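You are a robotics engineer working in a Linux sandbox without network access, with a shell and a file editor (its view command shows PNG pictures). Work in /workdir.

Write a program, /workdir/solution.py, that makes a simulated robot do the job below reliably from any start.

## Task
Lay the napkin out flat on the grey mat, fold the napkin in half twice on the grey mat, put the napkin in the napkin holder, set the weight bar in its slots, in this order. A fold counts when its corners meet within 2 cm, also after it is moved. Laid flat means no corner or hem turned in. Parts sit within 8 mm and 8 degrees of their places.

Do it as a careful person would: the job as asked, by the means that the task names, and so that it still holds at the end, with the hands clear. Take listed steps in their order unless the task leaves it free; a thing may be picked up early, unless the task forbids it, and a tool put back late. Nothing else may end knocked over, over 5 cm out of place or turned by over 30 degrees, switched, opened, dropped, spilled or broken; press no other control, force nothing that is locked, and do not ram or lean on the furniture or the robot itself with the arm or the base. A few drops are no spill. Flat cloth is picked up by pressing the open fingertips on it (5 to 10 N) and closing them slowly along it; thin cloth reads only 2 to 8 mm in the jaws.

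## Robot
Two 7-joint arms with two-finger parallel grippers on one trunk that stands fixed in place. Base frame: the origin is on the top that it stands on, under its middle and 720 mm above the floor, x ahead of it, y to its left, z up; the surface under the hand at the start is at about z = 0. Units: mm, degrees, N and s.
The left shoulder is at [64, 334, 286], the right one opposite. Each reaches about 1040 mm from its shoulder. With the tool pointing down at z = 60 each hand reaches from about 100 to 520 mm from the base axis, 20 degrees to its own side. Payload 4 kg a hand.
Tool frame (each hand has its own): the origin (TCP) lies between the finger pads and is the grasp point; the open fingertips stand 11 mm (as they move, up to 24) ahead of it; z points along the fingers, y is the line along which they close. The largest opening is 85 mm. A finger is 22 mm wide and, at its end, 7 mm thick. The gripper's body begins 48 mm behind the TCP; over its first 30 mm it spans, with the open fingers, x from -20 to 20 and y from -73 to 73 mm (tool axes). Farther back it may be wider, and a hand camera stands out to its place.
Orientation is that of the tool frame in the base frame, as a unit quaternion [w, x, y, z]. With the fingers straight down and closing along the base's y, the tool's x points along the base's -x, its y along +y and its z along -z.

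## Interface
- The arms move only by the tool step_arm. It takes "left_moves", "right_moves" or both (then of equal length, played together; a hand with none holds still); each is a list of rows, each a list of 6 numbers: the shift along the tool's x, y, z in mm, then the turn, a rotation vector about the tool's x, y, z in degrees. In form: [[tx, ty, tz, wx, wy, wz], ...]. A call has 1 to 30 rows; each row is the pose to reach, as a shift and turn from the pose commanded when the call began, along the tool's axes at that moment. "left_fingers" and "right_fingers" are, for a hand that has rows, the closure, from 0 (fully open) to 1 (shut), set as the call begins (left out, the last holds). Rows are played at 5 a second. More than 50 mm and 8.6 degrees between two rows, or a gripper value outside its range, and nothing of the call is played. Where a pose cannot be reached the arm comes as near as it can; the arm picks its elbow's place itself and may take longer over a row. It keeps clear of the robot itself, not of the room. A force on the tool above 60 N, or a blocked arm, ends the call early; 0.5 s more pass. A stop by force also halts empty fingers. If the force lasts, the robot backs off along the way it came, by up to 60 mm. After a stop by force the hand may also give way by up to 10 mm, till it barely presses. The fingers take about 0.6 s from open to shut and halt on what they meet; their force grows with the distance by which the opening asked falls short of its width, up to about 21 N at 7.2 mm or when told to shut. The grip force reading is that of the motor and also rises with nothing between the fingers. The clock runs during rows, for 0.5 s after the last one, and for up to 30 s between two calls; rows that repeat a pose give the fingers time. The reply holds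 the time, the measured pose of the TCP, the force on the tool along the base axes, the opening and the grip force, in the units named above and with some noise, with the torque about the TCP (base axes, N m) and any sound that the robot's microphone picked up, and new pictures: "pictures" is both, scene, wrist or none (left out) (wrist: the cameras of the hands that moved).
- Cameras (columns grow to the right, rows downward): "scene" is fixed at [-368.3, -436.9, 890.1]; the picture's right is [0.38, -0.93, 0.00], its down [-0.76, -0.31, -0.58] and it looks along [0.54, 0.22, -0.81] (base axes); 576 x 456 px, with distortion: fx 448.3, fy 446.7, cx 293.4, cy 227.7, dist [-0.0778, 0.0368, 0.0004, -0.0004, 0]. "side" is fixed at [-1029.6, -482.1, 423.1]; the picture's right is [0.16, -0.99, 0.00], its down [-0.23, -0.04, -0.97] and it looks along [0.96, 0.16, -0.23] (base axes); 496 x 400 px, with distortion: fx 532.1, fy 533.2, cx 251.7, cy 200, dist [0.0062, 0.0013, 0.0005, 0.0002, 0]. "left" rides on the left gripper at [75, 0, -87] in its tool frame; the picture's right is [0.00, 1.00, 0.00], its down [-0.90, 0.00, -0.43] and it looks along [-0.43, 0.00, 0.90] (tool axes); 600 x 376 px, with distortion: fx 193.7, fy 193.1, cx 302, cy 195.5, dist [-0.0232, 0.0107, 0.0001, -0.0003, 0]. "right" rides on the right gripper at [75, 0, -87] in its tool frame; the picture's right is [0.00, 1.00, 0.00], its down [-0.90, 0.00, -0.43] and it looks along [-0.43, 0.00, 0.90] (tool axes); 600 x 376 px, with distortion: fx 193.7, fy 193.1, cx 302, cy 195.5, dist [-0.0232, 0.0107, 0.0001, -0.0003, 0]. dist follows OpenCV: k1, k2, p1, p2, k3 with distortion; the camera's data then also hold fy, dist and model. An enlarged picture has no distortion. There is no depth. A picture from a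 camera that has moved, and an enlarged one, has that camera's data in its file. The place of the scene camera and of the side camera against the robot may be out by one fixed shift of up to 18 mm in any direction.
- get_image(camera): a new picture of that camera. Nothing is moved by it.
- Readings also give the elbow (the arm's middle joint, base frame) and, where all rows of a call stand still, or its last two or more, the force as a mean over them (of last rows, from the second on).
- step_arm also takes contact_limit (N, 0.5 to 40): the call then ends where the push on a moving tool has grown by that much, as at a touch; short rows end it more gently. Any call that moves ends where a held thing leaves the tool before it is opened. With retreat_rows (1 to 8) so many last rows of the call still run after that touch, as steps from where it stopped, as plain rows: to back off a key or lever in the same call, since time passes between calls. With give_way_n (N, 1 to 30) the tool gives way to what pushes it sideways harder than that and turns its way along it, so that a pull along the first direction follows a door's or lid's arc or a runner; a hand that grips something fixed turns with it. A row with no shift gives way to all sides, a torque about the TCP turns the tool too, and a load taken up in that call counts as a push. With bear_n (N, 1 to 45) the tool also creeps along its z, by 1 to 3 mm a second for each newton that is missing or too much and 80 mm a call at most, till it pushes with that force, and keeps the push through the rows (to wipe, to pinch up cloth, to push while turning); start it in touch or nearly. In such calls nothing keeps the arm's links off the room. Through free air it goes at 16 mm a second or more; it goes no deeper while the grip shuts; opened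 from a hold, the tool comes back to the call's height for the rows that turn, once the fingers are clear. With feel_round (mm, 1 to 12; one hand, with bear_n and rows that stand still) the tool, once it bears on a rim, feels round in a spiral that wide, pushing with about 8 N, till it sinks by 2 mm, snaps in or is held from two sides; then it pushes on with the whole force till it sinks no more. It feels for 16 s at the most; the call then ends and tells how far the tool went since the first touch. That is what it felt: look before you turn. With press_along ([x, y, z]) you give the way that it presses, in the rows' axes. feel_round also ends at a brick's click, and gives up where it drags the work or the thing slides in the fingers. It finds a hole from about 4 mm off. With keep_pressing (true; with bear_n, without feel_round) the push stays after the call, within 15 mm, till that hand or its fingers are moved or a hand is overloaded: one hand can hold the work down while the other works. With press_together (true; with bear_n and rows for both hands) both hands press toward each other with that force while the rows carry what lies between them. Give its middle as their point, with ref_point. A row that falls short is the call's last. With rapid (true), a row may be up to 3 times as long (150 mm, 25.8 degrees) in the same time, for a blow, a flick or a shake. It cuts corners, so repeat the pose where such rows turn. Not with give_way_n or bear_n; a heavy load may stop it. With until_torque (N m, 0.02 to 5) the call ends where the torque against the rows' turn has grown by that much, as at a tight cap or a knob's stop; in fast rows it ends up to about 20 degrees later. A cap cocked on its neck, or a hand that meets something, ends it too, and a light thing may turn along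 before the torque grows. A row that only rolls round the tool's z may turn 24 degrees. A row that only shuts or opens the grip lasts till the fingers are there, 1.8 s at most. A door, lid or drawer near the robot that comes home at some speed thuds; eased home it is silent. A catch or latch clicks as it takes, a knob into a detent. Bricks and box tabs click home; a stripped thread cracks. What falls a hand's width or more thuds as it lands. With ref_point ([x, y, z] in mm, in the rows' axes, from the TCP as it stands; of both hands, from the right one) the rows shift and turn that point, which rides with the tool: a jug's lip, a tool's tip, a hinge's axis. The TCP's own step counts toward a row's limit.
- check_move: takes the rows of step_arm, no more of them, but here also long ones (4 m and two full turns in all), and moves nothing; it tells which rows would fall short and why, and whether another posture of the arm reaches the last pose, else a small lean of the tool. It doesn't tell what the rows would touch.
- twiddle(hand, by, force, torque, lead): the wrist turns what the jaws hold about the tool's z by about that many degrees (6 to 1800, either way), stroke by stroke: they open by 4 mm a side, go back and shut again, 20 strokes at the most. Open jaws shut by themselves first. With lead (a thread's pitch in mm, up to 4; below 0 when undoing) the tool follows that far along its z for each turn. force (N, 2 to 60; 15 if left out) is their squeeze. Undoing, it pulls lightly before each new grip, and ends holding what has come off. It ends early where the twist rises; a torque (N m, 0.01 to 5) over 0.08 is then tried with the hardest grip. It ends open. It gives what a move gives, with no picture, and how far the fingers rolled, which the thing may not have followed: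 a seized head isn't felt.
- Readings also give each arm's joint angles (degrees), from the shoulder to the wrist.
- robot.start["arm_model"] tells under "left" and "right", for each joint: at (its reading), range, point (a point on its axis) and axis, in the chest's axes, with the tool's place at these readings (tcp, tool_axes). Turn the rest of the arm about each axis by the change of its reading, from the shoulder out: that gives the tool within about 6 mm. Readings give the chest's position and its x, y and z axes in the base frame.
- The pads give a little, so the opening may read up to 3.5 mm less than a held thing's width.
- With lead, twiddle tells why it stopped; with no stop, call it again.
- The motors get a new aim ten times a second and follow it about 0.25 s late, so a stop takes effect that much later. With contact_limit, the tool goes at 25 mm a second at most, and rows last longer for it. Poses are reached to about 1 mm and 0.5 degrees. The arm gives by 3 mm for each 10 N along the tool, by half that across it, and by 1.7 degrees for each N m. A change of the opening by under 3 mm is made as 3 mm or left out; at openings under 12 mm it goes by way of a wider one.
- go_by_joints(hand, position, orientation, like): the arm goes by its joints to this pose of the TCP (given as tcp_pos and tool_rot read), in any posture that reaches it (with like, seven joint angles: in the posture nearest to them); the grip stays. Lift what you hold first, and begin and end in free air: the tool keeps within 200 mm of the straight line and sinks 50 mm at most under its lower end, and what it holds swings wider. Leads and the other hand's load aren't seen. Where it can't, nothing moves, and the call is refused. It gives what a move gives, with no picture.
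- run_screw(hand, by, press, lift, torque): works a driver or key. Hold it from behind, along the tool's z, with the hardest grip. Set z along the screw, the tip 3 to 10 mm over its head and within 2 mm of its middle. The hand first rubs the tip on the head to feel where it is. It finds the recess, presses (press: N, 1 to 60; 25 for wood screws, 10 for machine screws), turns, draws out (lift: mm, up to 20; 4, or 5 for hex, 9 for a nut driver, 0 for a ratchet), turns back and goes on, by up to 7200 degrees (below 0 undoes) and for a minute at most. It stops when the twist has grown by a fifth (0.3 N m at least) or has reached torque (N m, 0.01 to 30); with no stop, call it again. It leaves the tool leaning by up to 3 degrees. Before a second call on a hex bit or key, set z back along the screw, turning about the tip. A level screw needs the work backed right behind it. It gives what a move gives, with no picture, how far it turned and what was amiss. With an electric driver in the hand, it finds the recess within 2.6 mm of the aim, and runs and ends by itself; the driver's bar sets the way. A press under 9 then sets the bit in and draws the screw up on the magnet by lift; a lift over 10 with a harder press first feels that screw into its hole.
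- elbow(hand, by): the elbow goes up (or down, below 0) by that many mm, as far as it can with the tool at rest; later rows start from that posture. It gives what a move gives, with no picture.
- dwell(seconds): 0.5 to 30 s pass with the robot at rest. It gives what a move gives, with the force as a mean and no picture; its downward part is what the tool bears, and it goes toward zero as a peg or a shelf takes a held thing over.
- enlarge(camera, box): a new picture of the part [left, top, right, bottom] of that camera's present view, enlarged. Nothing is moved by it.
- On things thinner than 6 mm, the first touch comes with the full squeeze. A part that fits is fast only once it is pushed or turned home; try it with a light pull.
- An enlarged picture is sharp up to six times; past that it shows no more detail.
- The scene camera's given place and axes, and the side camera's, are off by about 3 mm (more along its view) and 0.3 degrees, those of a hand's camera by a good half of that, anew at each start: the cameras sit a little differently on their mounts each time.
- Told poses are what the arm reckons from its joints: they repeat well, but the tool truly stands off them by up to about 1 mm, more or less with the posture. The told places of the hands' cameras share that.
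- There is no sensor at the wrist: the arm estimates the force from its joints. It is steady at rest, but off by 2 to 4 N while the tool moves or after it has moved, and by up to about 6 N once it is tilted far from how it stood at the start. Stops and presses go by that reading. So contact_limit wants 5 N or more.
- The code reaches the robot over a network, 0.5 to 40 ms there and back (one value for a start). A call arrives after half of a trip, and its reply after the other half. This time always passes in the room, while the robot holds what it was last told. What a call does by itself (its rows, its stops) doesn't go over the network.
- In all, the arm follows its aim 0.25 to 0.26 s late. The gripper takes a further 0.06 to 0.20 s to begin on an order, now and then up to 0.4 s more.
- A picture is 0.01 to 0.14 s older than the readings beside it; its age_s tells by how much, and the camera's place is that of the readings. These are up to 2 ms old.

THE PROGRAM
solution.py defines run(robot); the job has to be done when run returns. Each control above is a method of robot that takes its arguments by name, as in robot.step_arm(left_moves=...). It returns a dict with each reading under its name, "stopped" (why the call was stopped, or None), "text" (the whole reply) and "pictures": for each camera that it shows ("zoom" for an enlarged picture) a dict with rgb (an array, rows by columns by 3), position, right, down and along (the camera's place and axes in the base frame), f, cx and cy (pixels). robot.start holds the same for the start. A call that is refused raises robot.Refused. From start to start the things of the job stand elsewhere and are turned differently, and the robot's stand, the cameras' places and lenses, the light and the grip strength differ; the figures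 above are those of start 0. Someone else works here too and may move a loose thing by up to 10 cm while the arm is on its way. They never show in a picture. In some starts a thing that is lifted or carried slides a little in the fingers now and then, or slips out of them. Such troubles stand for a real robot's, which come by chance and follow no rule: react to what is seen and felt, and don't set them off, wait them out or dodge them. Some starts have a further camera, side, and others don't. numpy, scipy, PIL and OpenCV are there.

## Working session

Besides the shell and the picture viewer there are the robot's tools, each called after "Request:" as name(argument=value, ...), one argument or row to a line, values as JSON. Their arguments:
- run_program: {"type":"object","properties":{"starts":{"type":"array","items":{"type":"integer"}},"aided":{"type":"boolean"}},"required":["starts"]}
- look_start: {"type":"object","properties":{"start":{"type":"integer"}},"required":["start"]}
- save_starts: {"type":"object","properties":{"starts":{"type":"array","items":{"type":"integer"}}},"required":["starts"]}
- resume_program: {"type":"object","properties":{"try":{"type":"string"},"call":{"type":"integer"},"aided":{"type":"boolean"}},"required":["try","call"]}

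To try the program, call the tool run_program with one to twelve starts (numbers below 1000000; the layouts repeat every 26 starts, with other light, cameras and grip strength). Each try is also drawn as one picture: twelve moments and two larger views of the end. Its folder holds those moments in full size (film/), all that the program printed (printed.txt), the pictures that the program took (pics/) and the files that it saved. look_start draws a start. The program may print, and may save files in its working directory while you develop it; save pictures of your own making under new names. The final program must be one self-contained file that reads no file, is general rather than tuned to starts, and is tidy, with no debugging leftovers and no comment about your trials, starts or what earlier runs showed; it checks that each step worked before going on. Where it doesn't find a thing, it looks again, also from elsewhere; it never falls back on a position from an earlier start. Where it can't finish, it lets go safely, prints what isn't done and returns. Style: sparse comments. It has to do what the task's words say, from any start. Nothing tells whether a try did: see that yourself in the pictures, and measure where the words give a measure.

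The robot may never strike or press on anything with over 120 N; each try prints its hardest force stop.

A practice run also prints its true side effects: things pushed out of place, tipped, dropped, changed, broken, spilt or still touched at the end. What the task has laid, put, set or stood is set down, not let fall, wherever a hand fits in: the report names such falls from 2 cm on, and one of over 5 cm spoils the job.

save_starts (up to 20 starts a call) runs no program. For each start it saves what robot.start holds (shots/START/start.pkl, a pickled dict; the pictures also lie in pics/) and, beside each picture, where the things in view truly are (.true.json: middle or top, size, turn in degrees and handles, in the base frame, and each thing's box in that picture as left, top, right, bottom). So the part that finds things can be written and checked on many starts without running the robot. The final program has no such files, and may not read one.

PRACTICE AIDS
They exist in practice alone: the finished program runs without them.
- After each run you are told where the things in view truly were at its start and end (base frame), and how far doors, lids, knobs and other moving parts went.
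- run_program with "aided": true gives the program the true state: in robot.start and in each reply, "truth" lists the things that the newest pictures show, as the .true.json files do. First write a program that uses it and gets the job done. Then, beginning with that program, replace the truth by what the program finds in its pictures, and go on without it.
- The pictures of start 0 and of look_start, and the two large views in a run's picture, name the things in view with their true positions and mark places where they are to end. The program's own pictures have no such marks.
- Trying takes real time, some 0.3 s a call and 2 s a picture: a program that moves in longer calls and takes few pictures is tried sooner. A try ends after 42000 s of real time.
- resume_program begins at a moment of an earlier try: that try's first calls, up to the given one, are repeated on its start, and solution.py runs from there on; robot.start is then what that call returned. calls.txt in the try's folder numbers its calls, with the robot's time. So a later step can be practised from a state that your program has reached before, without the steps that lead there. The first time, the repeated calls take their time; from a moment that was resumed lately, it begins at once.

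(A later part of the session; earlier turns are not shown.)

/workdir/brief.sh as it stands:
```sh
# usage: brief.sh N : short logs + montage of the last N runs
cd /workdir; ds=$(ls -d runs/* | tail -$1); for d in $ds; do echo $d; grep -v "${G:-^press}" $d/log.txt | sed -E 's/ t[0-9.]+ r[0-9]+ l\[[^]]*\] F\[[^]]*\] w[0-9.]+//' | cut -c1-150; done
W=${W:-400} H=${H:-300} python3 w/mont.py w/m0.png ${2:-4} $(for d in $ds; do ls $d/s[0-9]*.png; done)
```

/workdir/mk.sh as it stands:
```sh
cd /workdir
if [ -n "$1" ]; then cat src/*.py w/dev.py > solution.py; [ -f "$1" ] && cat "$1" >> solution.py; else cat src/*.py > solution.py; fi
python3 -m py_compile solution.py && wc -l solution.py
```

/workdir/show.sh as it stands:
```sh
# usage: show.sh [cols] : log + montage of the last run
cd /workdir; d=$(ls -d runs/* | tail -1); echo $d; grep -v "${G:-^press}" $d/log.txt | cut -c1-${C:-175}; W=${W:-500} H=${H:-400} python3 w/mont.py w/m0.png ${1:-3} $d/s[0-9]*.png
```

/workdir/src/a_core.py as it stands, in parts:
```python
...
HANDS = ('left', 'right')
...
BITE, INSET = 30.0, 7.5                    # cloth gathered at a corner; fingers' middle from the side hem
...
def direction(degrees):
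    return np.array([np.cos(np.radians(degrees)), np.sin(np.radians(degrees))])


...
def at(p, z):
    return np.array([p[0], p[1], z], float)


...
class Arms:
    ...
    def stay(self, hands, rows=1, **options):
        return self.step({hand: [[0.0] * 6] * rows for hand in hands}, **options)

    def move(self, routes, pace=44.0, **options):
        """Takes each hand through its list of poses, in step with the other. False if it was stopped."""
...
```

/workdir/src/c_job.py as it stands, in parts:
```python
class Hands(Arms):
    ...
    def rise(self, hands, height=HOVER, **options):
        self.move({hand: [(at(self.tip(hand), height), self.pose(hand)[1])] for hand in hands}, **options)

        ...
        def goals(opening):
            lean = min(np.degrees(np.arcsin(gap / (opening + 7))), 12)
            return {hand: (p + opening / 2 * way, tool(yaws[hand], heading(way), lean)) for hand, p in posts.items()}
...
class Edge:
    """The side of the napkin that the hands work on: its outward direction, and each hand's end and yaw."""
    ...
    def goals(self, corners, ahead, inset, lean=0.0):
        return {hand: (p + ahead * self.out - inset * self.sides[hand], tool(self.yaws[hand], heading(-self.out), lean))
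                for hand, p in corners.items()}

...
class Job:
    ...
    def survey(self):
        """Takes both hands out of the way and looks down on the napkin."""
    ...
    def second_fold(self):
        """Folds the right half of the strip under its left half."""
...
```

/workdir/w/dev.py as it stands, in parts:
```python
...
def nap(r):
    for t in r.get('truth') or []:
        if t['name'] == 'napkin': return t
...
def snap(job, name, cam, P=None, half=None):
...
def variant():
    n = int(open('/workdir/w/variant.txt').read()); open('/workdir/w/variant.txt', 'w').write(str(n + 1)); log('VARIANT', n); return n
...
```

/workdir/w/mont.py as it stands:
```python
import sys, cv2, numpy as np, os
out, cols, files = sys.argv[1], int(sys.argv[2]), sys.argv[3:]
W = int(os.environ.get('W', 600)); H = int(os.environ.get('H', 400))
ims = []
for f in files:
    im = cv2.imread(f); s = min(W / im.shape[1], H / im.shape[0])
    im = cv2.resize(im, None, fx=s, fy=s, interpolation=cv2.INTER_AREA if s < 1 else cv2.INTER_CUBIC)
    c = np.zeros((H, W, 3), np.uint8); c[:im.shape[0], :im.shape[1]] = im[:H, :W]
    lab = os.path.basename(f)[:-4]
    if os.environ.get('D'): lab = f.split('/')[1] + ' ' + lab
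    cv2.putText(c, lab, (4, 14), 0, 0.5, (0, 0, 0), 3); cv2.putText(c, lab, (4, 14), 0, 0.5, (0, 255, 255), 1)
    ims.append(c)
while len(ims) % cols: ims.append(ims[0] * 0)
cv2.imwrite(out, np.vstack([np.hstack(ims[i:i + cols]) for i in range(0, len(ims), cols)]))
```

```bash
cd /workdir && W=400 H=330 sh show.sh 4 | sed -E 's/ F\[[^]]*\]//g; s/ r[0-9]+ / /'; tail -3 runs/077*/calls.txt
```

```text
runs/077_start12
survey:1         t60.5 l[330,131,387] w85.2 r[421,-559,269] w84.8 | [[48,83,1],[54,-284,1],[423,-286,1],[426,91,2]] 0.99 8.0
   LOCATE MAT z0 score 0.30 [ 180.7 -177.3] 0.25
   SEEN area 0.974 corners [[50, 80], [56, -284], [419, -282], [420, 90]] len [365.0, 363.0, 372.0, 371.0] square [[44, 83], [47, -285], [420, -286], [423, 91]]
hover:12         t65.5 l[411,84,75] w36.4 r[408,-279,76] w36.0 | [[48,83,1],[54,-284,1],[423,-286,1],[426,91,2]] 0.99 8.0
   CORNER [423.  91.] ([425.3, 91.6], -174, -87)
   CORNER [ 420. -286.] ([422.6, -286.8], 87, 178)
squeeze:1        t69.8 l[414,83,1] w2.0 r[410,-279,1] w2.0 | [[69,92,1],[65,-278,1],[410,-284,1],[414,87,0]] 0.96 15.0
plough:3         t70.9 l[403,84,37] w2.0 r[400,-279,38] w2.0 | [[69,92,1],[65,-278,1],[400,-284,38],[403,88,37]] 0.93 52.0
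double:11        t73.8 l[434,71,373] w2.0 r[434,-285,372] w2.0 | [[434,78,25],[459,-291,27],[434,-290,372],[434,76,372]] 0.13 386.0
double:15        t77.3 l[168,71,140] w1.6 r[169,-286,139] w2.0 | [[408,80,1],[400,-293,1],[169,-291,139],[168,75,139]] 0.67 152.0
double:6         t79.0 l[290,72,110] w1.6 r[289,-286,109] w2.0 | [[408,80,1],[400,-293,1],[290,-290,109],[290,75,109]] 0.51 123.0
   CORNER [407.  80.] ([410.8, 80.2], 176, -97)
   CORNER [ 407. -294.] ([402.7, -293.1], 87, 175)
lay_on:7         t81.1 l[378,62,17] w1.6 r[370,-297,16] w2.0 | [[408,80,1],[401,-294,1],[370,-302,16],[378,66,16]] 0.5 30.0
lay_on:1         t82.6 l[378,62,17] w85.2 r[370,-297,17] w85.2 | [[408,80,1],[402,-294,1],[382,-302,1],[395,66,3]] 0.5 17.0
rise:1           t83.5 l[377,61,45] w85.2 r[370,-297,46] w85.2 | [[408,80,1],[402,-294,1],[382,-302,1],[395,66,3]] 0.5 17.0
one_finger:1     t84.8 l[345,60,45] w20.0 r[337,-297,45] w20.4 | [[408,80,1],[402,-294,1],[382,-302,1],[395,66,3]] 0.5 17.0
one_finger:1     t87.9 l[356,61,2] w40.0 r[348,-297,2] w40.4 | [[406,81,1],[407,-292,1],[394,-300,1],[394,68,1]] 0.5 16.0
one_finger:1     t88.6 l[366,61,0] w58.0 r[356,-298,-1] w58.4 | [[408,80,1],[404,-293,1],[389,-303,1],[389,63,1]] 0.5 16.0
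one_finger:1     t89.8 l[371,61,-5] w72.4 r[364,-298,-5] w72.4 | [[408,79,1],[407,-292,1],[392,-302,1],[394,65,2]] 0.5 17.0
one_finger:1     t91.0 l[378,60,-8] w85.2 r[370,-297,-9] w85.2 | [[409,79,1],[407,-292,1],[392,-302,1],[395,64,2]] 0.5 17.0
rise:2           t91.9 l[378,61,46] w85.2 r[371,-297,46] w85.2 | [[409,79,1],[407,-292,1],[392,-302,1],[395,64,2]] 0.5 17.0
hover:1          t93.2 l[400,67,74] w23.6 r[392,-280,74] w24.4 | [[409,79,1],[407,-292,1],[392,-302,1],[395,64,2]] 0.5 17.0
   CORNER [411.  80.] ([409.4, 77.3], 176, -96)
   CORNER [ 403. -293.] ([407.5, -297.7], 87, -173)
one_finger:1     t93.9 l[399,64,45] w23.6 r[397,-285,45] w24.4 | [[409,79,1],[407,-292,1],[392,-302,1],[395,64,2]] 0.5 17.0
one_finger:1     t97.0 l[403,65,1] w16.0 r[401,-285,1] w16.0 | [[410,78,1],[408,-291,1],[402,-301,1],[400,65,1]] 0.5 17.0
one_finger:1     t98.2 l[407,64,1] w7.6 r[404,-285,2] w8.0 | [[411,78,1],[407,-291,0],[407,-301,1],[404,64,1]] 0.5 16.0
rise:1           t98.9 l[405,64,3] w8.0 r[403,-284,3] w8.0 | [[409,78,2],[407,-289,1],[406,-301,1],[404,63,2]] 0.5 17.0
rise:2           t100.0 l[405,64,76] w16.0 r[403,-284,76] w16.0 | [[412,78,1],[409,-291,1],[404,-304,1],[420,64,1]] 0.51 17.0
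survey:12        t102.9 l[329,130,387] w85.2 r[419,-560,268] w85.2 | [[412,78,1],[409,-291,1],[404,-304,1],[420,64,1]] 0.51 17.0
   SEEN area 0.497 corners [[238, 73], [224, -299], [402, -299], [416, 58]] len [372.0, 178.0, 357.0, 179.0] square [[240, 80], [221, -300], [406, -308], [416, 58]]
63 100.0 s step_arm
64 102.9 s step_arm
65 102.9 s enlarge
```

View /workdir/w/m0.png

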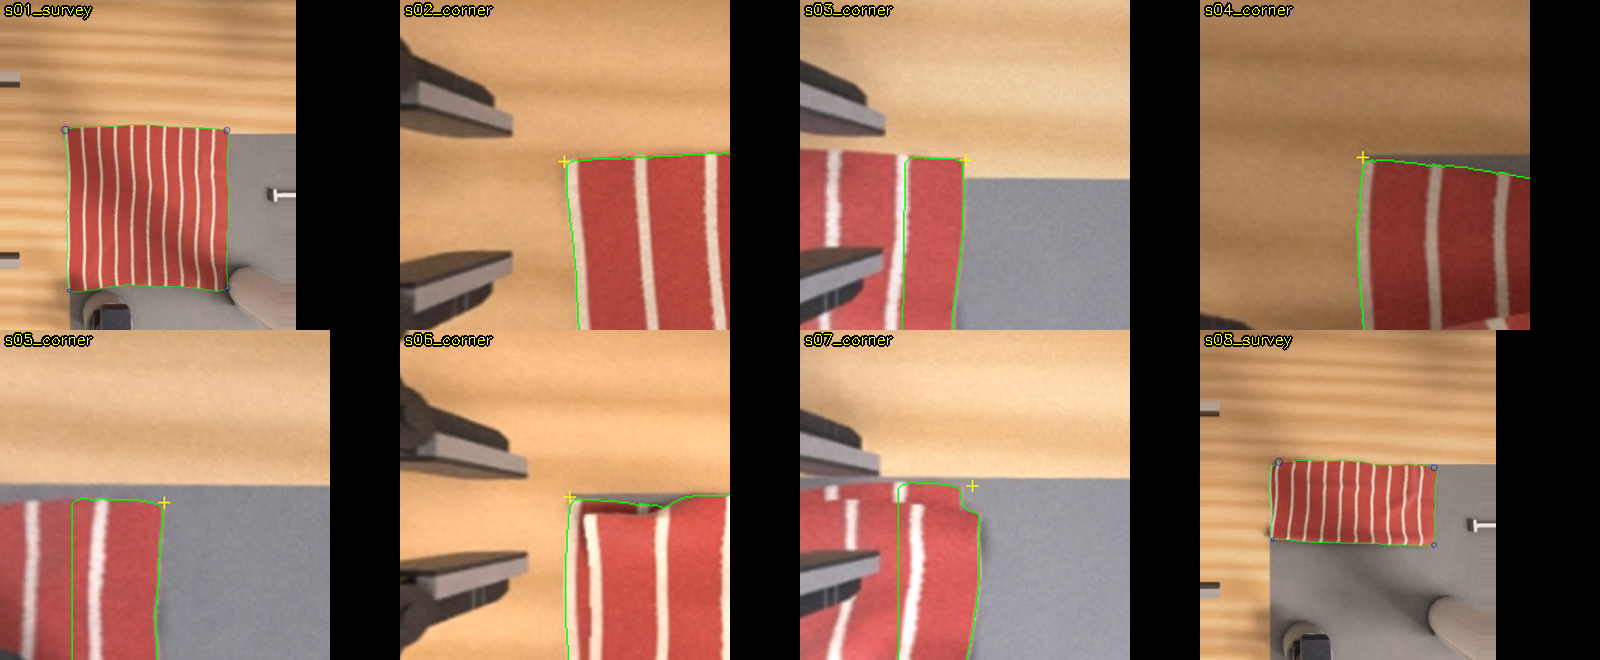

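```bash
cd /workdir
cat > w/e1.py <<'E'
def run(robot):
    job=Job(robot); h=job.hands
    job.survey(); job.second_fold(); job.survey(); snap(job,'end','scene',(310,-30,0),170)
E
sh mk.sh w/e1.py
cat > sh2.sh <<'E'
cd /workdir; W=${W:-400} H=${H:-330} C=220 sh show.sh ${1:-4} | sed -E 's/ F\[[^]]*\]//g; s/ r[0-9]+ / /' | cut -c1-150
E
```

```text
833 solution.py
```

Request:
resume_program(
  try="077_start12",
  call=63,
  aided=true,
)

```text
start 12: the program crashed; ended at 125 s after 12 calls; force stops 0; side effects: nh napkin is still touched; picture: runs/078_start12/film.png
truly, at the start (base frame, mm): napkin middle [193.0, -150.0, 11.0], its own corners [[129.0, 37.0, 1.0], [25.0, -216.0, 1.0], [153.0, -303.0, 2.0], [294.0, -48.0, 3.0]], 53% lying open; grey mat top [182.0, -180.0, 0.0], turned -90.0 degrees; napkin holder top [100.0, -580.0, 4.0], turned -90.0 degrees; weight bar middle [278.0, -510.0, 17.0], turned 93.0 degrees; napkin holder middle [100.0, -580.0, 21.0], turned -90.0 degrees
truly, at the end (base frame, mm): napkin middle [315.0, -47.0, 35.0], its own corners [[383.0, -52.0, 110.0], [376.0, 97.0, 1.0], [355.0, 85.0, 1.0], [404.0, -53.0, 122.0]], 21% lying open; grey mat top [182.0, -180.0, 0.0], turned -90.0 degrees; napkin holder top [100.0, -580.0, 4.0], turned -90.0 degrees; weight bar middle [278.0, -510.0, 17.0], turned 93.0 degrees; plate rack leaflet middle [404.0, 120.0, -172.0], turned -90.0 degrees
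Traceback (most recent call last):
  File "solution.py", line 833, in run
    job.survey(); job.second_fold(); job.survey(); snap(job,'end','scene',(310,-30,0),170)
                  ~~~~~~~~~~~~~~~^^
  File "solution.py", line 613, in second_fold
    corners = self.double(edge, {hand: hem + side * half for hand, side in edge.sides.items()}, 0)
  File "solution.py", line 565, in double
    return edge.corners(self.hands, places)
           ~~~~~~~~~~~~^^^^^^^^^^^^^^^^^^^^
  File "solution.py", line 450, in corners
    return {hand: hands.corner(hand, p, self.out + self.sides[hand], level) for hand, p in guesses.items()}
                  ~~~~~~~~~~~~^^^^^^^^^^^^^^^^^^^^^^^^^^^^^^^^^^^^^^^^^^^^^
  File "solution.py", line 435, in corner
    raise Failed('a corner of the napkin is not where it was expected')
<run_path>.Failed: a corner of the napkin is not where it was expected
```

```bash
cd /workdir && sh sh2.sh
```

```text
runs/078_start12
survey:12        t102.9 l[329,130,387] w85.2 r[419,-560,268] w85.2 | [[412,78,1],[409,-291,1],[404,-304,1],[420,64,1]] 0.51 17.0
   LOCATE MAT z0 score 0.39 [ 179.9 -181.3] 0.25
   SEEN area 0.496 corners [[239, 73], [222, -294], [402, -299], [416, 58]] len [368.0, 180.0, 357.0, 178.0] square [[240, 81], [222, -300], [406, -30
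second_fold:15   t108.5 l[238,80,150] w85.2 r[430,-250,150] w85.2 | [[412,78,1],[409,-291,1],[404,-304,1],[420,64,1]] 0.51 17.0
hover:9          t110.8 l[247,69,75] w36.4 r[408,47,76] w36.0 | [[412,78,1],[409,-291,1],[404,-304,1],[420,64,1]] 0.51 17.0
   CORNER [240.  81.] ([245.6, 81.6], -96, -9)
   CORNER [416.  58.] ([412.1, 79.1], 174, -75)
squeeze:1        t115.2 l[254,68,1] w1.6 r[405,68,2] w2.0 | [[406,68,2],[406,-278,1],[399,-292,1],[427,67,14]] 0.49 22.0
plough:3         t116.4 l[253,59,39] w1.6 r[404,57,36] w2.0 | [[405,57,37],[406,-278,1],[399,-292,1],[426,57,49]] 0.48 58.0
double:11        t119.1 l[230,92,372] w1.6 r[381,91,371] w2.0 | [[382,91,372],[394,108,22],[360,112,10],[403,90,384]] 0.07 390.0
double:15        t123.7 l[232,-172,139] w1.6 r[382,-172,140] w2.0 | [[383,-172,140],[376,96,1],[355,84,1],[404,-172,152]] 0.25 158.0
double:6         t125.4 l[231,-53,110] w1.6 r[382,-52,110] w2.0 | [[383,-52,110],[376,97,1],[355,85,1],[404,-53,122]] 0.21 128.0
   CORNER [223.  65.] None
```

View /workdir/w/m0.png

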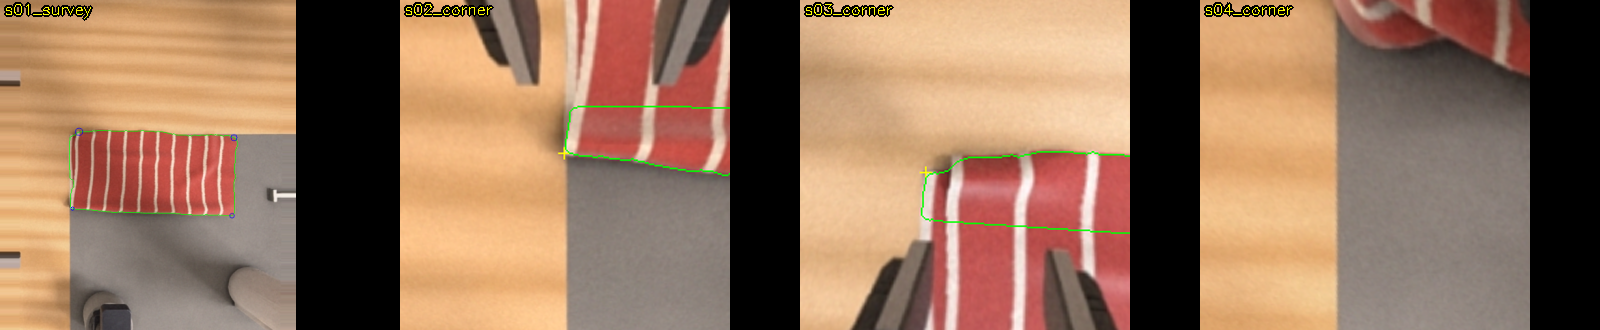

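View /workdir/runs/078_start12/film.png

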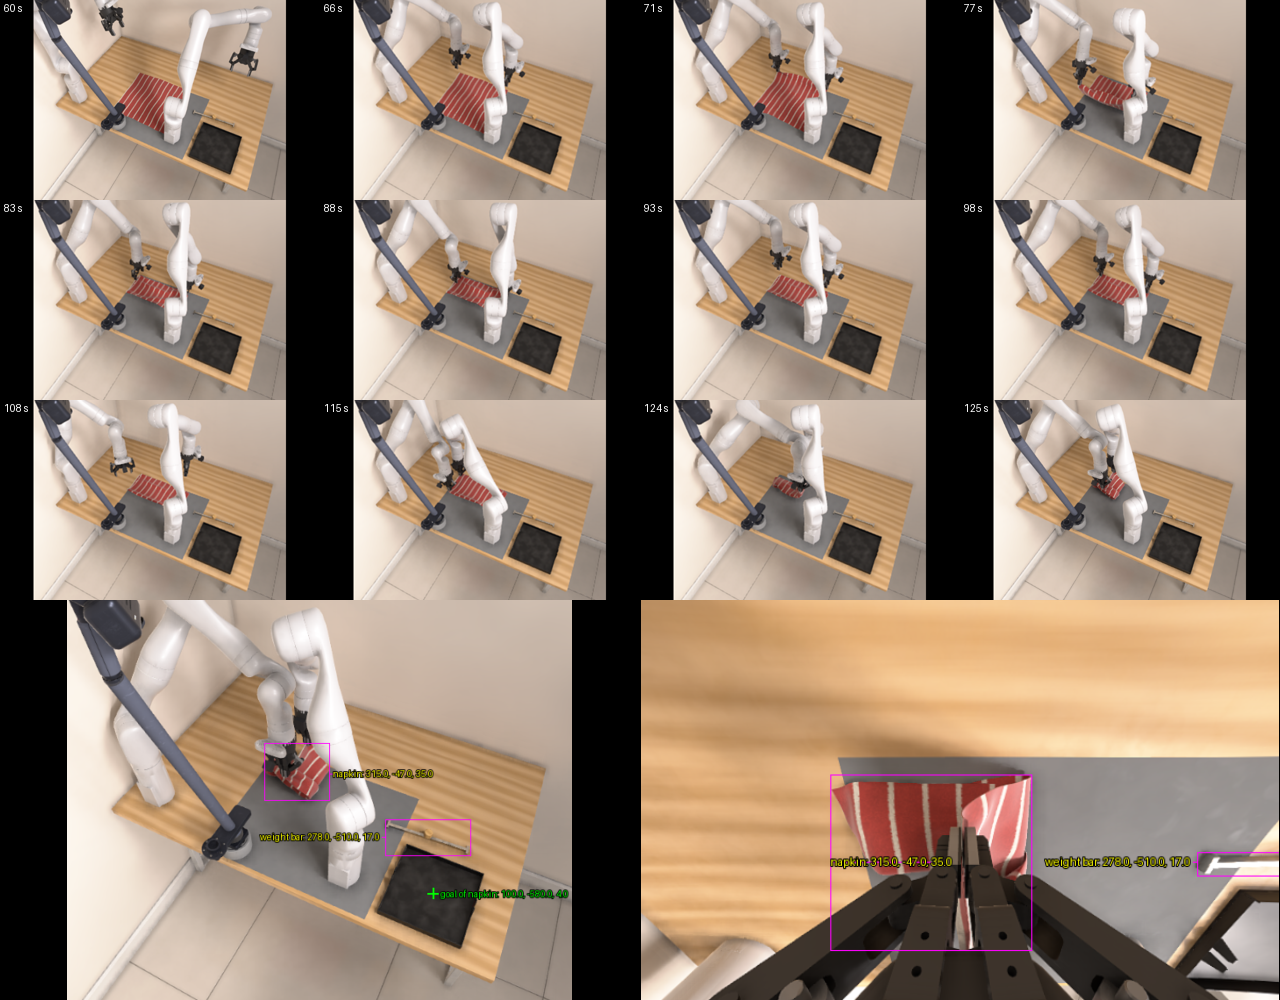

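```bash
cd /workdir; for r in 049; do echo == $r; cut -c1-170 runs/${r}_start12/log.txt | sed -E 's/ F\[[^]]*\]//g; s/ r[0-9]+ / /'; done; sed -n '/^def run(robot):/,$p' runs/049_start12/solution.py | tail -32;  W=500 H=380 python3 w/mont.py w/m0.png 3 runs/049_start12/s[0-9]*.png
```

```text
== 049
run:12           t87.0 l[237,-201,89] w36.0 r[402,-279,75] w35.6 | [[416,75,1],[411,-297,1],[405,-294,9],[411,72,2]] 0.51 16.0
hover:2          t87.9 l[235,-287,76] w36.0 r[399,-283,76] w35.6 | [[416,75,1],[411,-297,1],[405,-294,9],[411,72,2]] 0.51 16.0
press:4          t89.5 l[234,-287,2] w36.0 r[398,-284,1] w35.6 | [[416,75,1],[412,-297,1],[405,-295,13],[411,72,2]] 0.51 16.0
press:2          t90.4 l[234,-288,0] w36.4 r[399,-283,0] w36.0 | [[416,75,1],[412,-297,1],[405,-295,13],[411,72,2]] 0.51 16.0
press:2          t91.3 l[234,-288,0] w36.8 r[399,-283,0] w36.0 | [[416,75,1],[412,-297,1],[405,-295,13],[411,72,2]] 0.51 16.0
pinch:1          t92.5 l[235,-289,2] w2.0 r[399,-282,2] w1.6 | [[405,66,1],[404,-309,1],[398,-282,27],[399,62,2]] 0.5 27.0
run:3            t93.7 l[233,-273,34] w2.0 r[399,-276,37] w1.6 | [[405,65,1],[379,-310,1],[398,-276,61],[400,62,2]] 0.49 61.0
run:8            t95.8 l[234,-130,141] w2.0 r[400,-130,140] w1.6 | [[406,65,1],[248,-199,1],[399,-130,165],[400,61,2]] 0.33 165.0
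run:8            t97.9 l[234,42,24] w2.0 r[400,43,26] w1.6 | [[406,65,1],[240,-122,11],[399,43,51],[400,61,2]] 0.24 51.0
run:1            t99.3 l[233,42,25] w59.6 r[401,42,26] w60.8 | [[406,65,1],[240,-121,11],[385,20,27],[403,61,2]] 0.24 33.0
run:3            t101.1 l[234,42,130] w59.6 r[400,41,129] w60.8 | [[406,65,1],[240,-121,11],[380,38,29],[403,61,2]] 0.24 41.0
    return r
Plan.extent = extent
_corner = Plan.corner
def corner(self, mask, guess, outward, *a, **k):
    r = _corner(self, mask, guess, outward, *a, **k)
    log('   CORNER', np.round(guess), None if r is None else (r[0].round(1).tolist(), round(heading(r[1])), round(heading(r[2]))))
    im = draw(self, None, [] if r is None else [r[0]]).copy(); e = (mask & ~(cv2.erode(mask.astype(np.uint8), disc(1)) > 0))[::-1, ::-1]; im[e] = (0, 255, 0)
    c = (np.array(im.shape[:2]) - (np.array(guess) - self.low) / self.cell).astype(int); h = int(90 / self.cell)
    save('corner', im[max(0, c[0] - h):c[0] + h, max(0, c[1] - h):c[1] + h])
    return r
Plan.corner = corner
def run(robot):
    job=Job(robot); arms=job.arms
    arms.move({'left':[((300,0,110),tool(45)),((236,-200,90),tool(0))],'right':[((410,-290,90),tool(135)),((401,-280,75),tool(179.9))]},opening=36,pictures='wrist')
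    goal={'left':(np.array([234.,-299+12]),tool(0,90,1.5)),'right':(np.array([399.,-295+12]),tool(179.9))}
    job.hover(goal,36)
    snap(job,'over','left',(230,-295,5),60)
    job.pinch(goal,36)
    snap(job,'grip','left',arms.tip('left'),50); snap(job,'grip','right',arms.tip('right'),50)
    xs={'left':234,'right':400}
    def both(*stations):
        return {h:[((xs[h],y,z),tool(0 if h=='left' else 179.9,90,lean)) for y,z,lean in stations] for h in HANDS}
    arms.move(both((-275,40,0)),pace=20)
    arms.move(both((-220,110,0),(-130,140,0)),pace=28)
    snap(job,'mid','side',(300,-120,60),170)
    arms.move(both((-30,110,0),(42,25,0)),pace=28)
    snap(job,'down','side',(300,-30,20),170)
    arms.stay(HANDS,1,opening=60)
    arms.move(both((42,130,0)))
    snap(job,'up','right',(330,-30,5),170)
    snap(job,'up','left',(330,-30,5),170)
    snap(job,'up','scene',(330,-30,5),170)
```

View /workdir/w/m0.png

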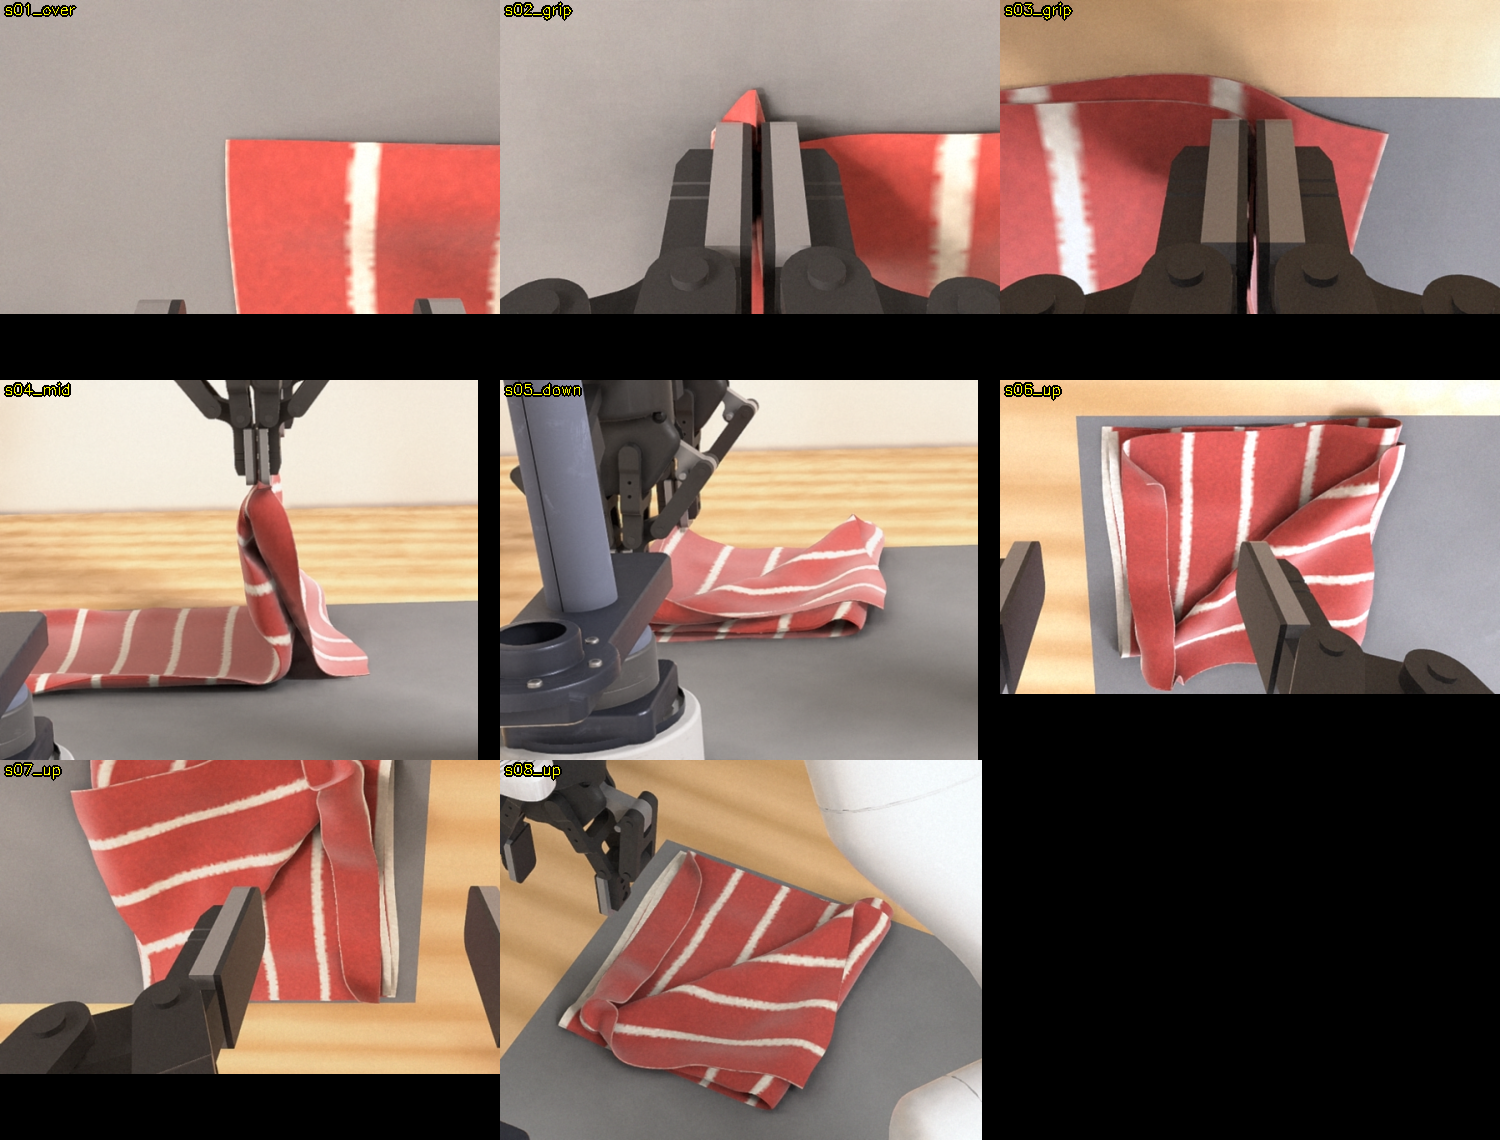

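```bash
cd /workdir
grep -n "" runs/077_start12/calls.txt | sed -n 1,16p | tr '\n' ';'
cat > w/e1.py <<'E'
def run(robot):
    job=Job(robot); h=job.hands; v=variant()
    c=np.array(nap(h.now)['own_corners'])[:,:2].astype(float)
    edge = Edge(direction(0), {'left': direction(90), 'right': direction(270)}, dict.fromkeys(HANDS, 90))
    z,dx,back=[(22,28,40),(27,28,40),(33,24,40),(27,28,-1)][v]
    drops={'left':c[0]+[-dx,8],'right':c[1]+[-dx,11]}
    G=edge.goals(drops,0,INSET)
    if back>0: h.move({k:[(at(p-[40,0],52),R),(at(p,z),R)] for k,(p,R) in G.items()},pace=22)
    else: h.move({k:[(at(p-[60,0],50),R),(at(p-[25,0],z),R),(at(p,z),R)] for k,(p,R) in G.items()},pace=22)
    h.stay(HANDS,1,opening=50)
    h.rise(HANDS,60)
    for k in HANDS: snap(job,k,k,at(drops[k]+[20,0],0),45)
E
sh mk.sh w/e1.py; echo 0 > w/variant.txt
```

```text
1:1 2.9 s step_arm;2:2 3.0 s enlarge;3:3 6.7 s step_arm;4:4 8.7 s step_arm;5:5 9.7 s step_arm;6:6 13.8 s step_arm;7:7 14.7 s step_arm;8:8 17.7 s step_arm;9:9 17.7 s enlarge;10:10 21.1 s step_arm;11:11 23.1 s step_arm;12:12 24.0 s step_arm;13:13 24.9 s step_arm;14:14 25.8 s step_arm;15:15 31.4 s step_arm;16:16 32.5 s step_arm;842 solution.py
```

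```bash
cd /workdir && sed -n 33,66p runs/077_start12/calls.txt | tr '\n' ';'
```

```text
33 59.8 s enlarge;34 60.5 s step_arm;35 60.5 s enlarge;36 65.5 s step_arm;37 66.9 s step_arm;38 67.8 s step_arm;39 68.7 s step_arm;40 69.8 s step_arm;41 70.9 s step_arm;42 73.8 s step_arm;43 77.3 s step_arm;44 79.0 s step_arm;45 81.1 s step_arm;46 82.6 s step_arm;47 83.5 s step_arm;48 84.8 s step_arm;49 85.9 s step_arm;50 86.8 s step_arm;51 87.9 s step_arm;52 88.6 s step_arm;53 89.8 s step_arm;54 91.0 s step_arm;55 91.9 s step_arm;56 93.2 s step_arm;57 93.9 s step_arm;58 94.8 s step_arm;59 95.8 s step_arm;60 97.0 s step_arm;61 98.2 s step_arm;62 98.9 s step_arm;63 100.0 s step_arm;64 102.9 s step_arm;65 102.9 s enlarge;
```

Request:
resume_program(
  try="077_start12",
  call=44,
  aided=true,
)

```text
start 12: the program ran to its end; ended at 83 s after 7 calls; force stops 0; side effects: none; picture: runs/079_start12/film.png
truly, at the start (base frame, mm): napkin middle [193.0, -150.0, 11.0], its own corners [[129.0, 37.0, 1.0], [25.0, -216.0, 1.0], [153.0, -303.0, 2.0], [294.0, -48.0, 3.0]], 53% lying open; grey mat top [182.0, -180.0, 0.0], turned -90.0 degrees; napkin holder top [100.0, -580.0, 4.0], turned -90.0 degrees; weight bar middle [278.0, -510.0, 17.0], turned 93.0 degrees; napkin holder middle [100.0, -580.0, 21.0], turned -90.0 degrees
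truly, at the end (base frame, mm): napkin middle [316.0, -101.0, 3.0], its own corners [[417.0, 80.0, 1.0], [399.0, -293.0, 1.0], [396.0, -282.0, 2.0], [392.0, 87.0, 3.0]], 49% lying open; grey mat top [182.0, -180.0, 0.0], turned -90.0 degrees; napkin holder top [100.0, -580.0, 4.0], turned -90.0 degrees; weight bar middle [278.0, -510.0, 17.0], turned 93.0 degrees; plate rack leaflet middle [404.0, 120.0, -172.0], turned -90.0 degrees; fittings case leaflet middle [404.0, -480.0, -172.0], turned -90.0 degrees; napkin holder middle [100.0, -580.0, 21.0], turned -90.0 degrees
```

Request:
resume_program(
  try="077_start12",
  call=44,
  aided=true,
)

```text
start 12: the program ran to its end; ended at 83 s after 7 calls; force stops 0; side effects: none; picture: runs/080_start12/film.png
truly, at the start (base frame, mm): napkin middle [193.0, -150.0, 11.0], its own corners [[129.0, 37.0, 1.0], [25.0, -216.0, 1.0], [153.0, -303.0, 2.0], [294.0, -48.0, 3.0]], 53% lying open; grey mat top [182.0, -180.0, 0.0], turned -90.0 degrees; napkin holder top [100.0, -580.0, 4.0], turned -90.0 degrees; weight bar middle [278.0, -510.0, 17.0], turned 93.0 degrees; napkin holder middle [100.0, -580.0, 21.0], turned -90.0 degrees
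truly, at the end (base frame, mm): napkin middle [316.0, -101.0, 2.0], its own corners [[415.0, 80.0, 1.0], [400.0, -292.0, 1.0], [396.0, -284.0, 2.0], [394.0, 87.0, 3.0]], 50% lying open; grey mat top [182.0, -180.0, 0.0], turned -90.0 degrees; napkin holder top [100.0, -580.0, 4.0], turned -90.0 degrees; weight bar middle [278.0, -510.0, 17.0], turned 93.0 degrees; plate rack leaflet middle [404.0, 120.0, -172.0], turned -90.0 degrees; fittings case leaflet middle [404.0, -480.0, -172.0], turned -90.0 degrees; napkin holder middle [100.0, -580.0, 21.0], turned -90.0 degrees
```

Request:
resume_program(
  try="077_start12",
  call=44,
  aided=true,
)

```text
start 12: the program ran to its end; ended at 83 s after 7 calls; force stops 0; side effects: none; picture: runs/081_start12/film.png
truly, at the start (base frame, mm): napkin middle [193.0, -150.0, 11.0], its own corners [[129.0, 37.0, 1.0], [25.0, -216.0, 1.0], [153.0, -303.0, 2.0], [294.0, -48.0, 3.0]], 53% lying open; grey mat top [182.0, -180.0, 0.0], turned -90.0 degrees; napkin holder top [100.0, -580.0, 4.0], turned -90.0 degrees; weight bar middle [278.0, -510.0, 17.0], turned 93.0 degrees; napkin holder middle [100.0, -580.0, 21.0], turned -90.0 degrees
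truly, at the end (base frame, mm): napkin middle [319.0, -102.0, 2.0], its own corners [[413.0, 80.0, 1.0], [400.0, -292.0, 1.0], [410.0, -284.0, 1.0], [406.0, 89.0, 1.0]], 51% lying open; grey mat top [182.0, -180.0, 0.0], turned -90.0 degrees; napkin holder top [100.0, -580.0, 4.0], turned -90.0 degrees; weight bar middle [278.0, -510.0, 17.0], turned 93.0 degrees; plate rack leaflet middle [404.0, 120.0, -172.0], turned -90.0 degrees; fittings case leaflet middle [404.0, -480.0, -172.0], turned -90.0 degrees; napkin holder middle [100.0, -580.0, 21.0], turned -90.0 degrees
```

Request:
resume_program(
  try="077_start12",
  call=44,
  aided=true,
)

```text
start 12: the program ran to its end; ended at 83 s after 7 calls; force stops 0; side effects: none; picture: runs/082_start12/film.png
truly, at the start (base frame, mm): napkin middle [193.0, -150.0, 11.0], its own corners [[129.0, 37.0, 1.0], [25.0, -216.0, 1.0], [153.0, -303.0, 2.0], [294.0, -48.0, 3.0]], 53% lying open; grey mat top [182.0, -180.0, 0.0], turned -90.0 degrees; napkin holder top [100.0, -580.0, 4.0], turned -90.0 degrees; weight bar middle [278.0, -510.0, 17.0], turned 93.0 degrees; napkin holder middle [100.0, -580.0, 21.0], turned -90.0 degrees
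truly, at the end (base frame, mm): napkin middle [317.0, -102.0, 3.0], its own corners [[416.0, 80.0, 1.0], [400.0, -293.0, 1.0], [394.0, -283.0, 2.0], [396.0, 86.0, 3.0]], 49% lying open; grey mat top [182.0, -180.0, 0.0], turned -90.0 degrees; napkin holder top [100.0, -580.0, 4.0], turned -90.0 degrees; weight bar middle [278.0, -510.0, 17.0], turned 93.0 degrees; plate rack leaflet middle [404.0, 120.0, -172.0], turned -90.0 degrees; fittings case leaflet middle [404.0, -480.0, -172.0], turned -90.0 degrees; napkin holder middle [100.0, -580.0, 21.0], turned -90.0 degrees
```

```bash
cd /workdir && sh brief.sh 4 4
```

```text
runs/079_start12
VARIANT 0
run:7            r[371,-274,22] F[-2,0,-2] w2.0 | [[417,80,1],[399,-292,1],[371,-279,22],[380,85,21]] 0.49 36.0
run:1            r[371,-274,22] F[-1,0,-2] w50.4 | [[417,80,1],[399,-293,1],[396,-282,2],[392,87,3]] 0.49 16.0
rise:1           r[372,-275,60] F[1,-2,-2] w50.4 | [[417,80,1],[399,-293,1],[396,-282,2],[392,87,3]] 0.49 16.0
runs/080_start12
VARIANT 1
run:7            r[372,-274,27] F[-1,-1,-2] w2.0 | [[415,80,1],[400,-292,1],[372,-279,27],[380,86,27]] 0.49 41.0
run:1            r[372,-274,27] F[-1,-1,-2] w50.4 | [[415,80,1],[400,-292,1],[396,-284,2],[394,87,3]] 0.5 17.0
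rise:1           r[371,-274,61] F[-1,-1,-1] w50.4 | [[415,80,1],[400,-292,1],[396,-284,2],[394,87,3]] 0.5 17.0
runs/081_start12
VARIANT 2
run:7            r[376,-275,33] F[-1,0,-2] w2.0 | [[413,80,1],[400,-292,1],[376,-280,33],[384,86,32]] 0.49 46.0
run:1            r[376,-274,34] F[-1,-1,-2] w50.4 | [[413,80,1],[400,-292,1],[410,-284,1],[406,89,1]] 0.51 16.0
rise:1           r[375,-274,61] F[-1,-1,0] w50.4 | [[413,80,1],[400,-292,1],[410,-284,1],[406,89,1]] 0.51 16.0
runs/082_start12
VARIANT 3
run:8            r[371,-275,27] F[0,1,-2] w2.0 | [[416,80,1],[400,-292,1],[372,-280,27],[380,86,26]] 0.48 41.0
run:1            r[371,-275,27] F[0,0,-1] w50.4 | [[416,80,1],[400,-293,1],[394,-283,2],[396,86,3]] 0.49 17.0
rise:1           r[372,-274,60] F[0,-2,-2] w50.4 | [[416,80,1],[400,-293,1],[394,-283,2],[396,86,3]] 0.49 17.0
```

View /workdir/w/m0.png

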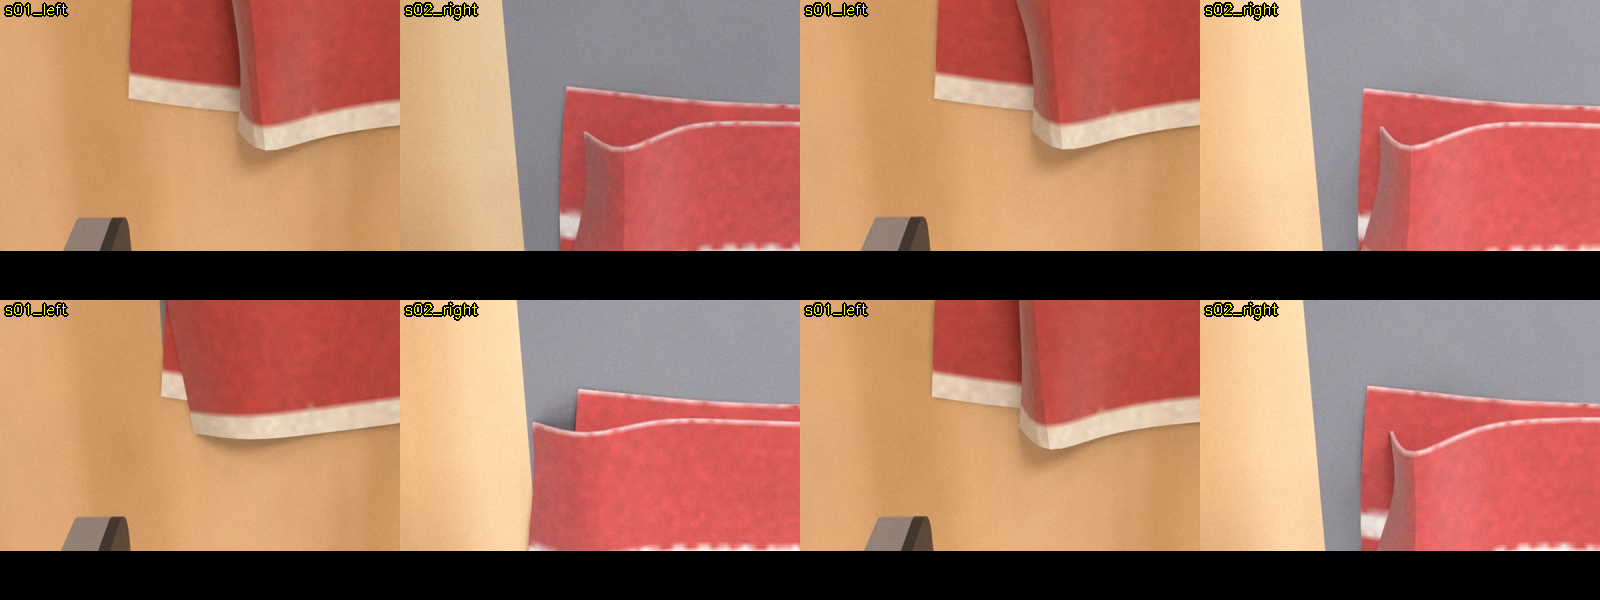

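```bash
cd /workdir
cat > w/e1.py <<'E'
def run(robot):
    job=Job(robot); h=job.hands; v=variant()
    edge = Edge(direction(0), {'left': direction(90), 'right': direction(270)}, dict.fromkeys(HANDS, 90))
    z,dx,w=[(33,30,50),(39,30,50),(46,30,50)][v]
    def G():
        c=np.array(nap(h.now)['own_corners'])[:,:2].astype(float)
        return edge.goals({'left':c[0]+[-dx,8],'right':c[1]+[-dx,12]},0,INSET)
    h.move({k:[(at(p-[40,0],62),R),(at(p-[8,0],z+4),R)] for k,(p,R) in G().items()},pace=22)
    h.move({k:[(at(p,z),R)] for k,(p,R) in G().items()},pace=22)
    h.stay(HANDS,1,opening=w)
    h.rise(HANDS,75)
E
sh mk.sh w/e1.py; echo 0 > w/variant.txt
```

```text
841 solution.py
```

Request:
resume_program(
  try="077_start12",
  call=44,
  aided=true,
)

```text
start 12: the program ran to its end; ended at 84 s after 4 calls; force stops 0; side effects: none; picture: runs/083_start12/film.png
truly, at the start (base frame, mm): napkin middle [193.0, -150.0, 11.0], its own corners [[129.0, 37.0, 1.0], [25.0, -216.0, 1.0], [153.0, -303.0, 2.0], [294.0, -48.0, 3.0]], 53% lying open; grey mat top [182.0, -180.0, 0.0], turned -90.0 degrees; napkin holder top [100.0, -580.0, 4.0], turned -90.0 degrees; weight bar middle [278.0, -510.0, 17.0], turned 93.0 degrees; napkin holder middle [100.0, -580.0, 21.0], turned -90.0 degrees
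truly, at the end (base frame, mm): napkin middle [316.0, -102.0, 2.0], its own corners [[414.0, 80.0, 1.0], [400.0, -292.0, 1.0], [397.0, -285.0, 2.0], [398.0, 89.0, 2.0]], 51% lying open; grey mat top [182.0, -180.0, 0.0], turned -90.0 degrees; napkin holder top [100.0, -580.0, 4.0], turned -90.0 degrees; weight bar middle [278.0, -510.0, 17.0], turned 93.0 degrees; plate rack leaflet middle [404.0, 120.0, -172.0], turned -90.0 degrees; fittings case leaflet middle [404.0, -480.0, -172.0], turned -90.0 degrees; napkin holder middle [100.0, -580.0, 21.0], turned -90.0 degrees
```

Request:
resume_program(
  try="077_start12",
  call=44,
  aided=true,
)

```text
start 12: the program ran to its end; ended at 83 s after 4 calls; force stops 0; side effects: none; picture: runs/084_start12/film.png
truly, at the start (base frame, mm): napkin middle [193.0, -150.0, 11.0], its own corners [[129.0, 37.0, 1.0], [25.0, -216.0, 1.0], [153.0, -303.0, 2.0], [294.0, -48.0, 3.0]], 53% lying open; grey mat top [182.0, -180.0, 0.0], turned -90.0 degrees; napkin holder top [100.0, -580.0, 4.0], turned -90.0 degrees; weight bar middle [278.0, -510.0, 17.0], turned 93.0 degrees; napkin holder middle [100.0, -580.0, 21.0], turned -90.0 degrees
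truly, at the end (base frame, mm): napkin middle [318.0, -102.0, 2.0], its own corners [[412.0, 80.0, 1.0], [400.0, -293.0, 1.0], [409.0, -284.0, 1.0], [402.0, 88.0, 1.0]], 51% lying open; grey mat top [182.0, -180.0, 0.0], turned -90.0 degrees; napkin holder top [100.0, -580.0, 4.0], turned -90.0 degrees; weight bar middle [278.0, -510.0, 17.0], turned 93.0 degrees; plate rack leaflet middle [404.0, 120.0, -172.0], turned -90.0 degrees; fittings case leaflet middle [404.0, -480.0, -172.0], turned -90.0 degrees; napkin holder middle [100.0, -580.0, 21.0], turned -90.0 degrees
```

Request:
resume_program(
  try="077_start12",
  call=44,
  aided=true,
)

```text
start 12: the program ran to its end; ended at 83 s after 4 calls; force stops 0; side effects: none; picture: runs/085_start12/film.png
truly, at the start (base frame, mm): napkin middle [193.0, -150.0, 11.0], its own corners [[129.0, 37.0, 1.0], [25.0, -216.0, 1.0], [153.0, -303.0, 2.0], [294.0, -48.0, 3.0]], 53% lying open; grey mat top [182.0, -180.0, 0.0], turned -90.0 degrees; napkin holder top [100.0, -580.0, 4.0], turned -90.0 degrees; weight bar middle [278.0, -510.0, 17.0], turned 93.0 degrees; napkin holder middle [100.0, -580.0, 21.0], turned -90.0 degrees
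truly, at the end (base frame, mm): napkin middle [320.0, -102.0, 2.0], its own corners [[411.0, 80.0, 1.0], [400.0, -292.0, 1.0], [415.0, -283.0, 1.0], [408.0, 89.0, 1.0]], 52% lying open; grey mat top [182.0, -180.0, 0.0], turned -90.0 degrees; napkin holder top [100.0, -580.0, 4.0], turned -90.0 degrees; weight bar middle [278.0, -510.0, 17.0], turned 93.0 degrees; plate rack leaflet middle [404.0, 120.0, -172.0], turned -90.0 degrees; fittings case leaflet middle [404.0, -480.0, -172.0], turned -90.0 degrees; napkin holder middle [100.0, -580.0, 21.0], turned -90.0 degrees
```

```bash
cd /workdir && sh brief.sh 3 4 2>/dev/null
```

```text
runs/083_start12
VARIANT 0
run:6            r[361,-273,37] F[-1,-1,-2] w2.0 | [[412,80,1],[400,-292,1],[362,-278,37],[370,86,36]] 0.49 51.0
run:1            r[371,-272,33] F[-1,-1,-1] w2.0 | [[414,80,1],[400,-292,1],[371,-277,33],[382,84,32]] 0.49 47.0
run:1            r[370,-272,33] F[-1,-1,0] w50.4 | [[414,80,1],[400,-292,1],[397,-285,2],[398,89,2]] 0.51 17.0
rise:1           r[370,-273,75] F[1,-1,0] w50.4 | [[414,80,1],[400,-292,1],[397,-285,2],[398,89,2]] 0.51 17.0
runs/084_start12
VARIANT 1
run:6            r[361,-274,44] F[-2,0,-2] w2.0 | [[410,80,1],[400,-293,1],[362,-278,43],[370,85,43]] 0.5 57.0
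run:1            r[370,-273,39] F[-1,-1,-2] w2.0 | [[412,80,1],[400,-292,1],[370,-278,39],[379,85,38]] 0.49 53.0
run:1            r[370,-273,39] F[-1,-1,-2] w50.4 | [[412,80,1],[400,-293,1],[409,-284,1],[402,88,1]] 0.51 17.0
rise:1           r[370,-273,75] F[0,-1,0] w50.4 | [[412,80,1],[400,-293,1],[409,-284,1],[402,88,1]] 0.51 17.0
runs/085_start12
VARIANT 2
run:6            r[362,-274,51] F[-1,0,-2] w2.0 | [[411,80,1],[400,-292,1],[362,-279,51],[370,85,50]] 0.5 64.0
run:1            r[370,-272,46] F[-1,0,-2] w2.0 | [[411,80,1],[400,-292,1],[370,-277,46],[381,84,45]] 0.49 60.0
run:1            r[370,-272,46] F[-1,-1,-1] w50.4 | [[411,80,1],[400,-292,1],[415,-283,1],[408,89,1]] 0.52 16.0
rise:1           r[369,-272,75] F[1,-1,-1] w50.4 | [[411,80,1],[400,-292,1],[415,-283,1],[408,89,1]] 0.52 16.0
```

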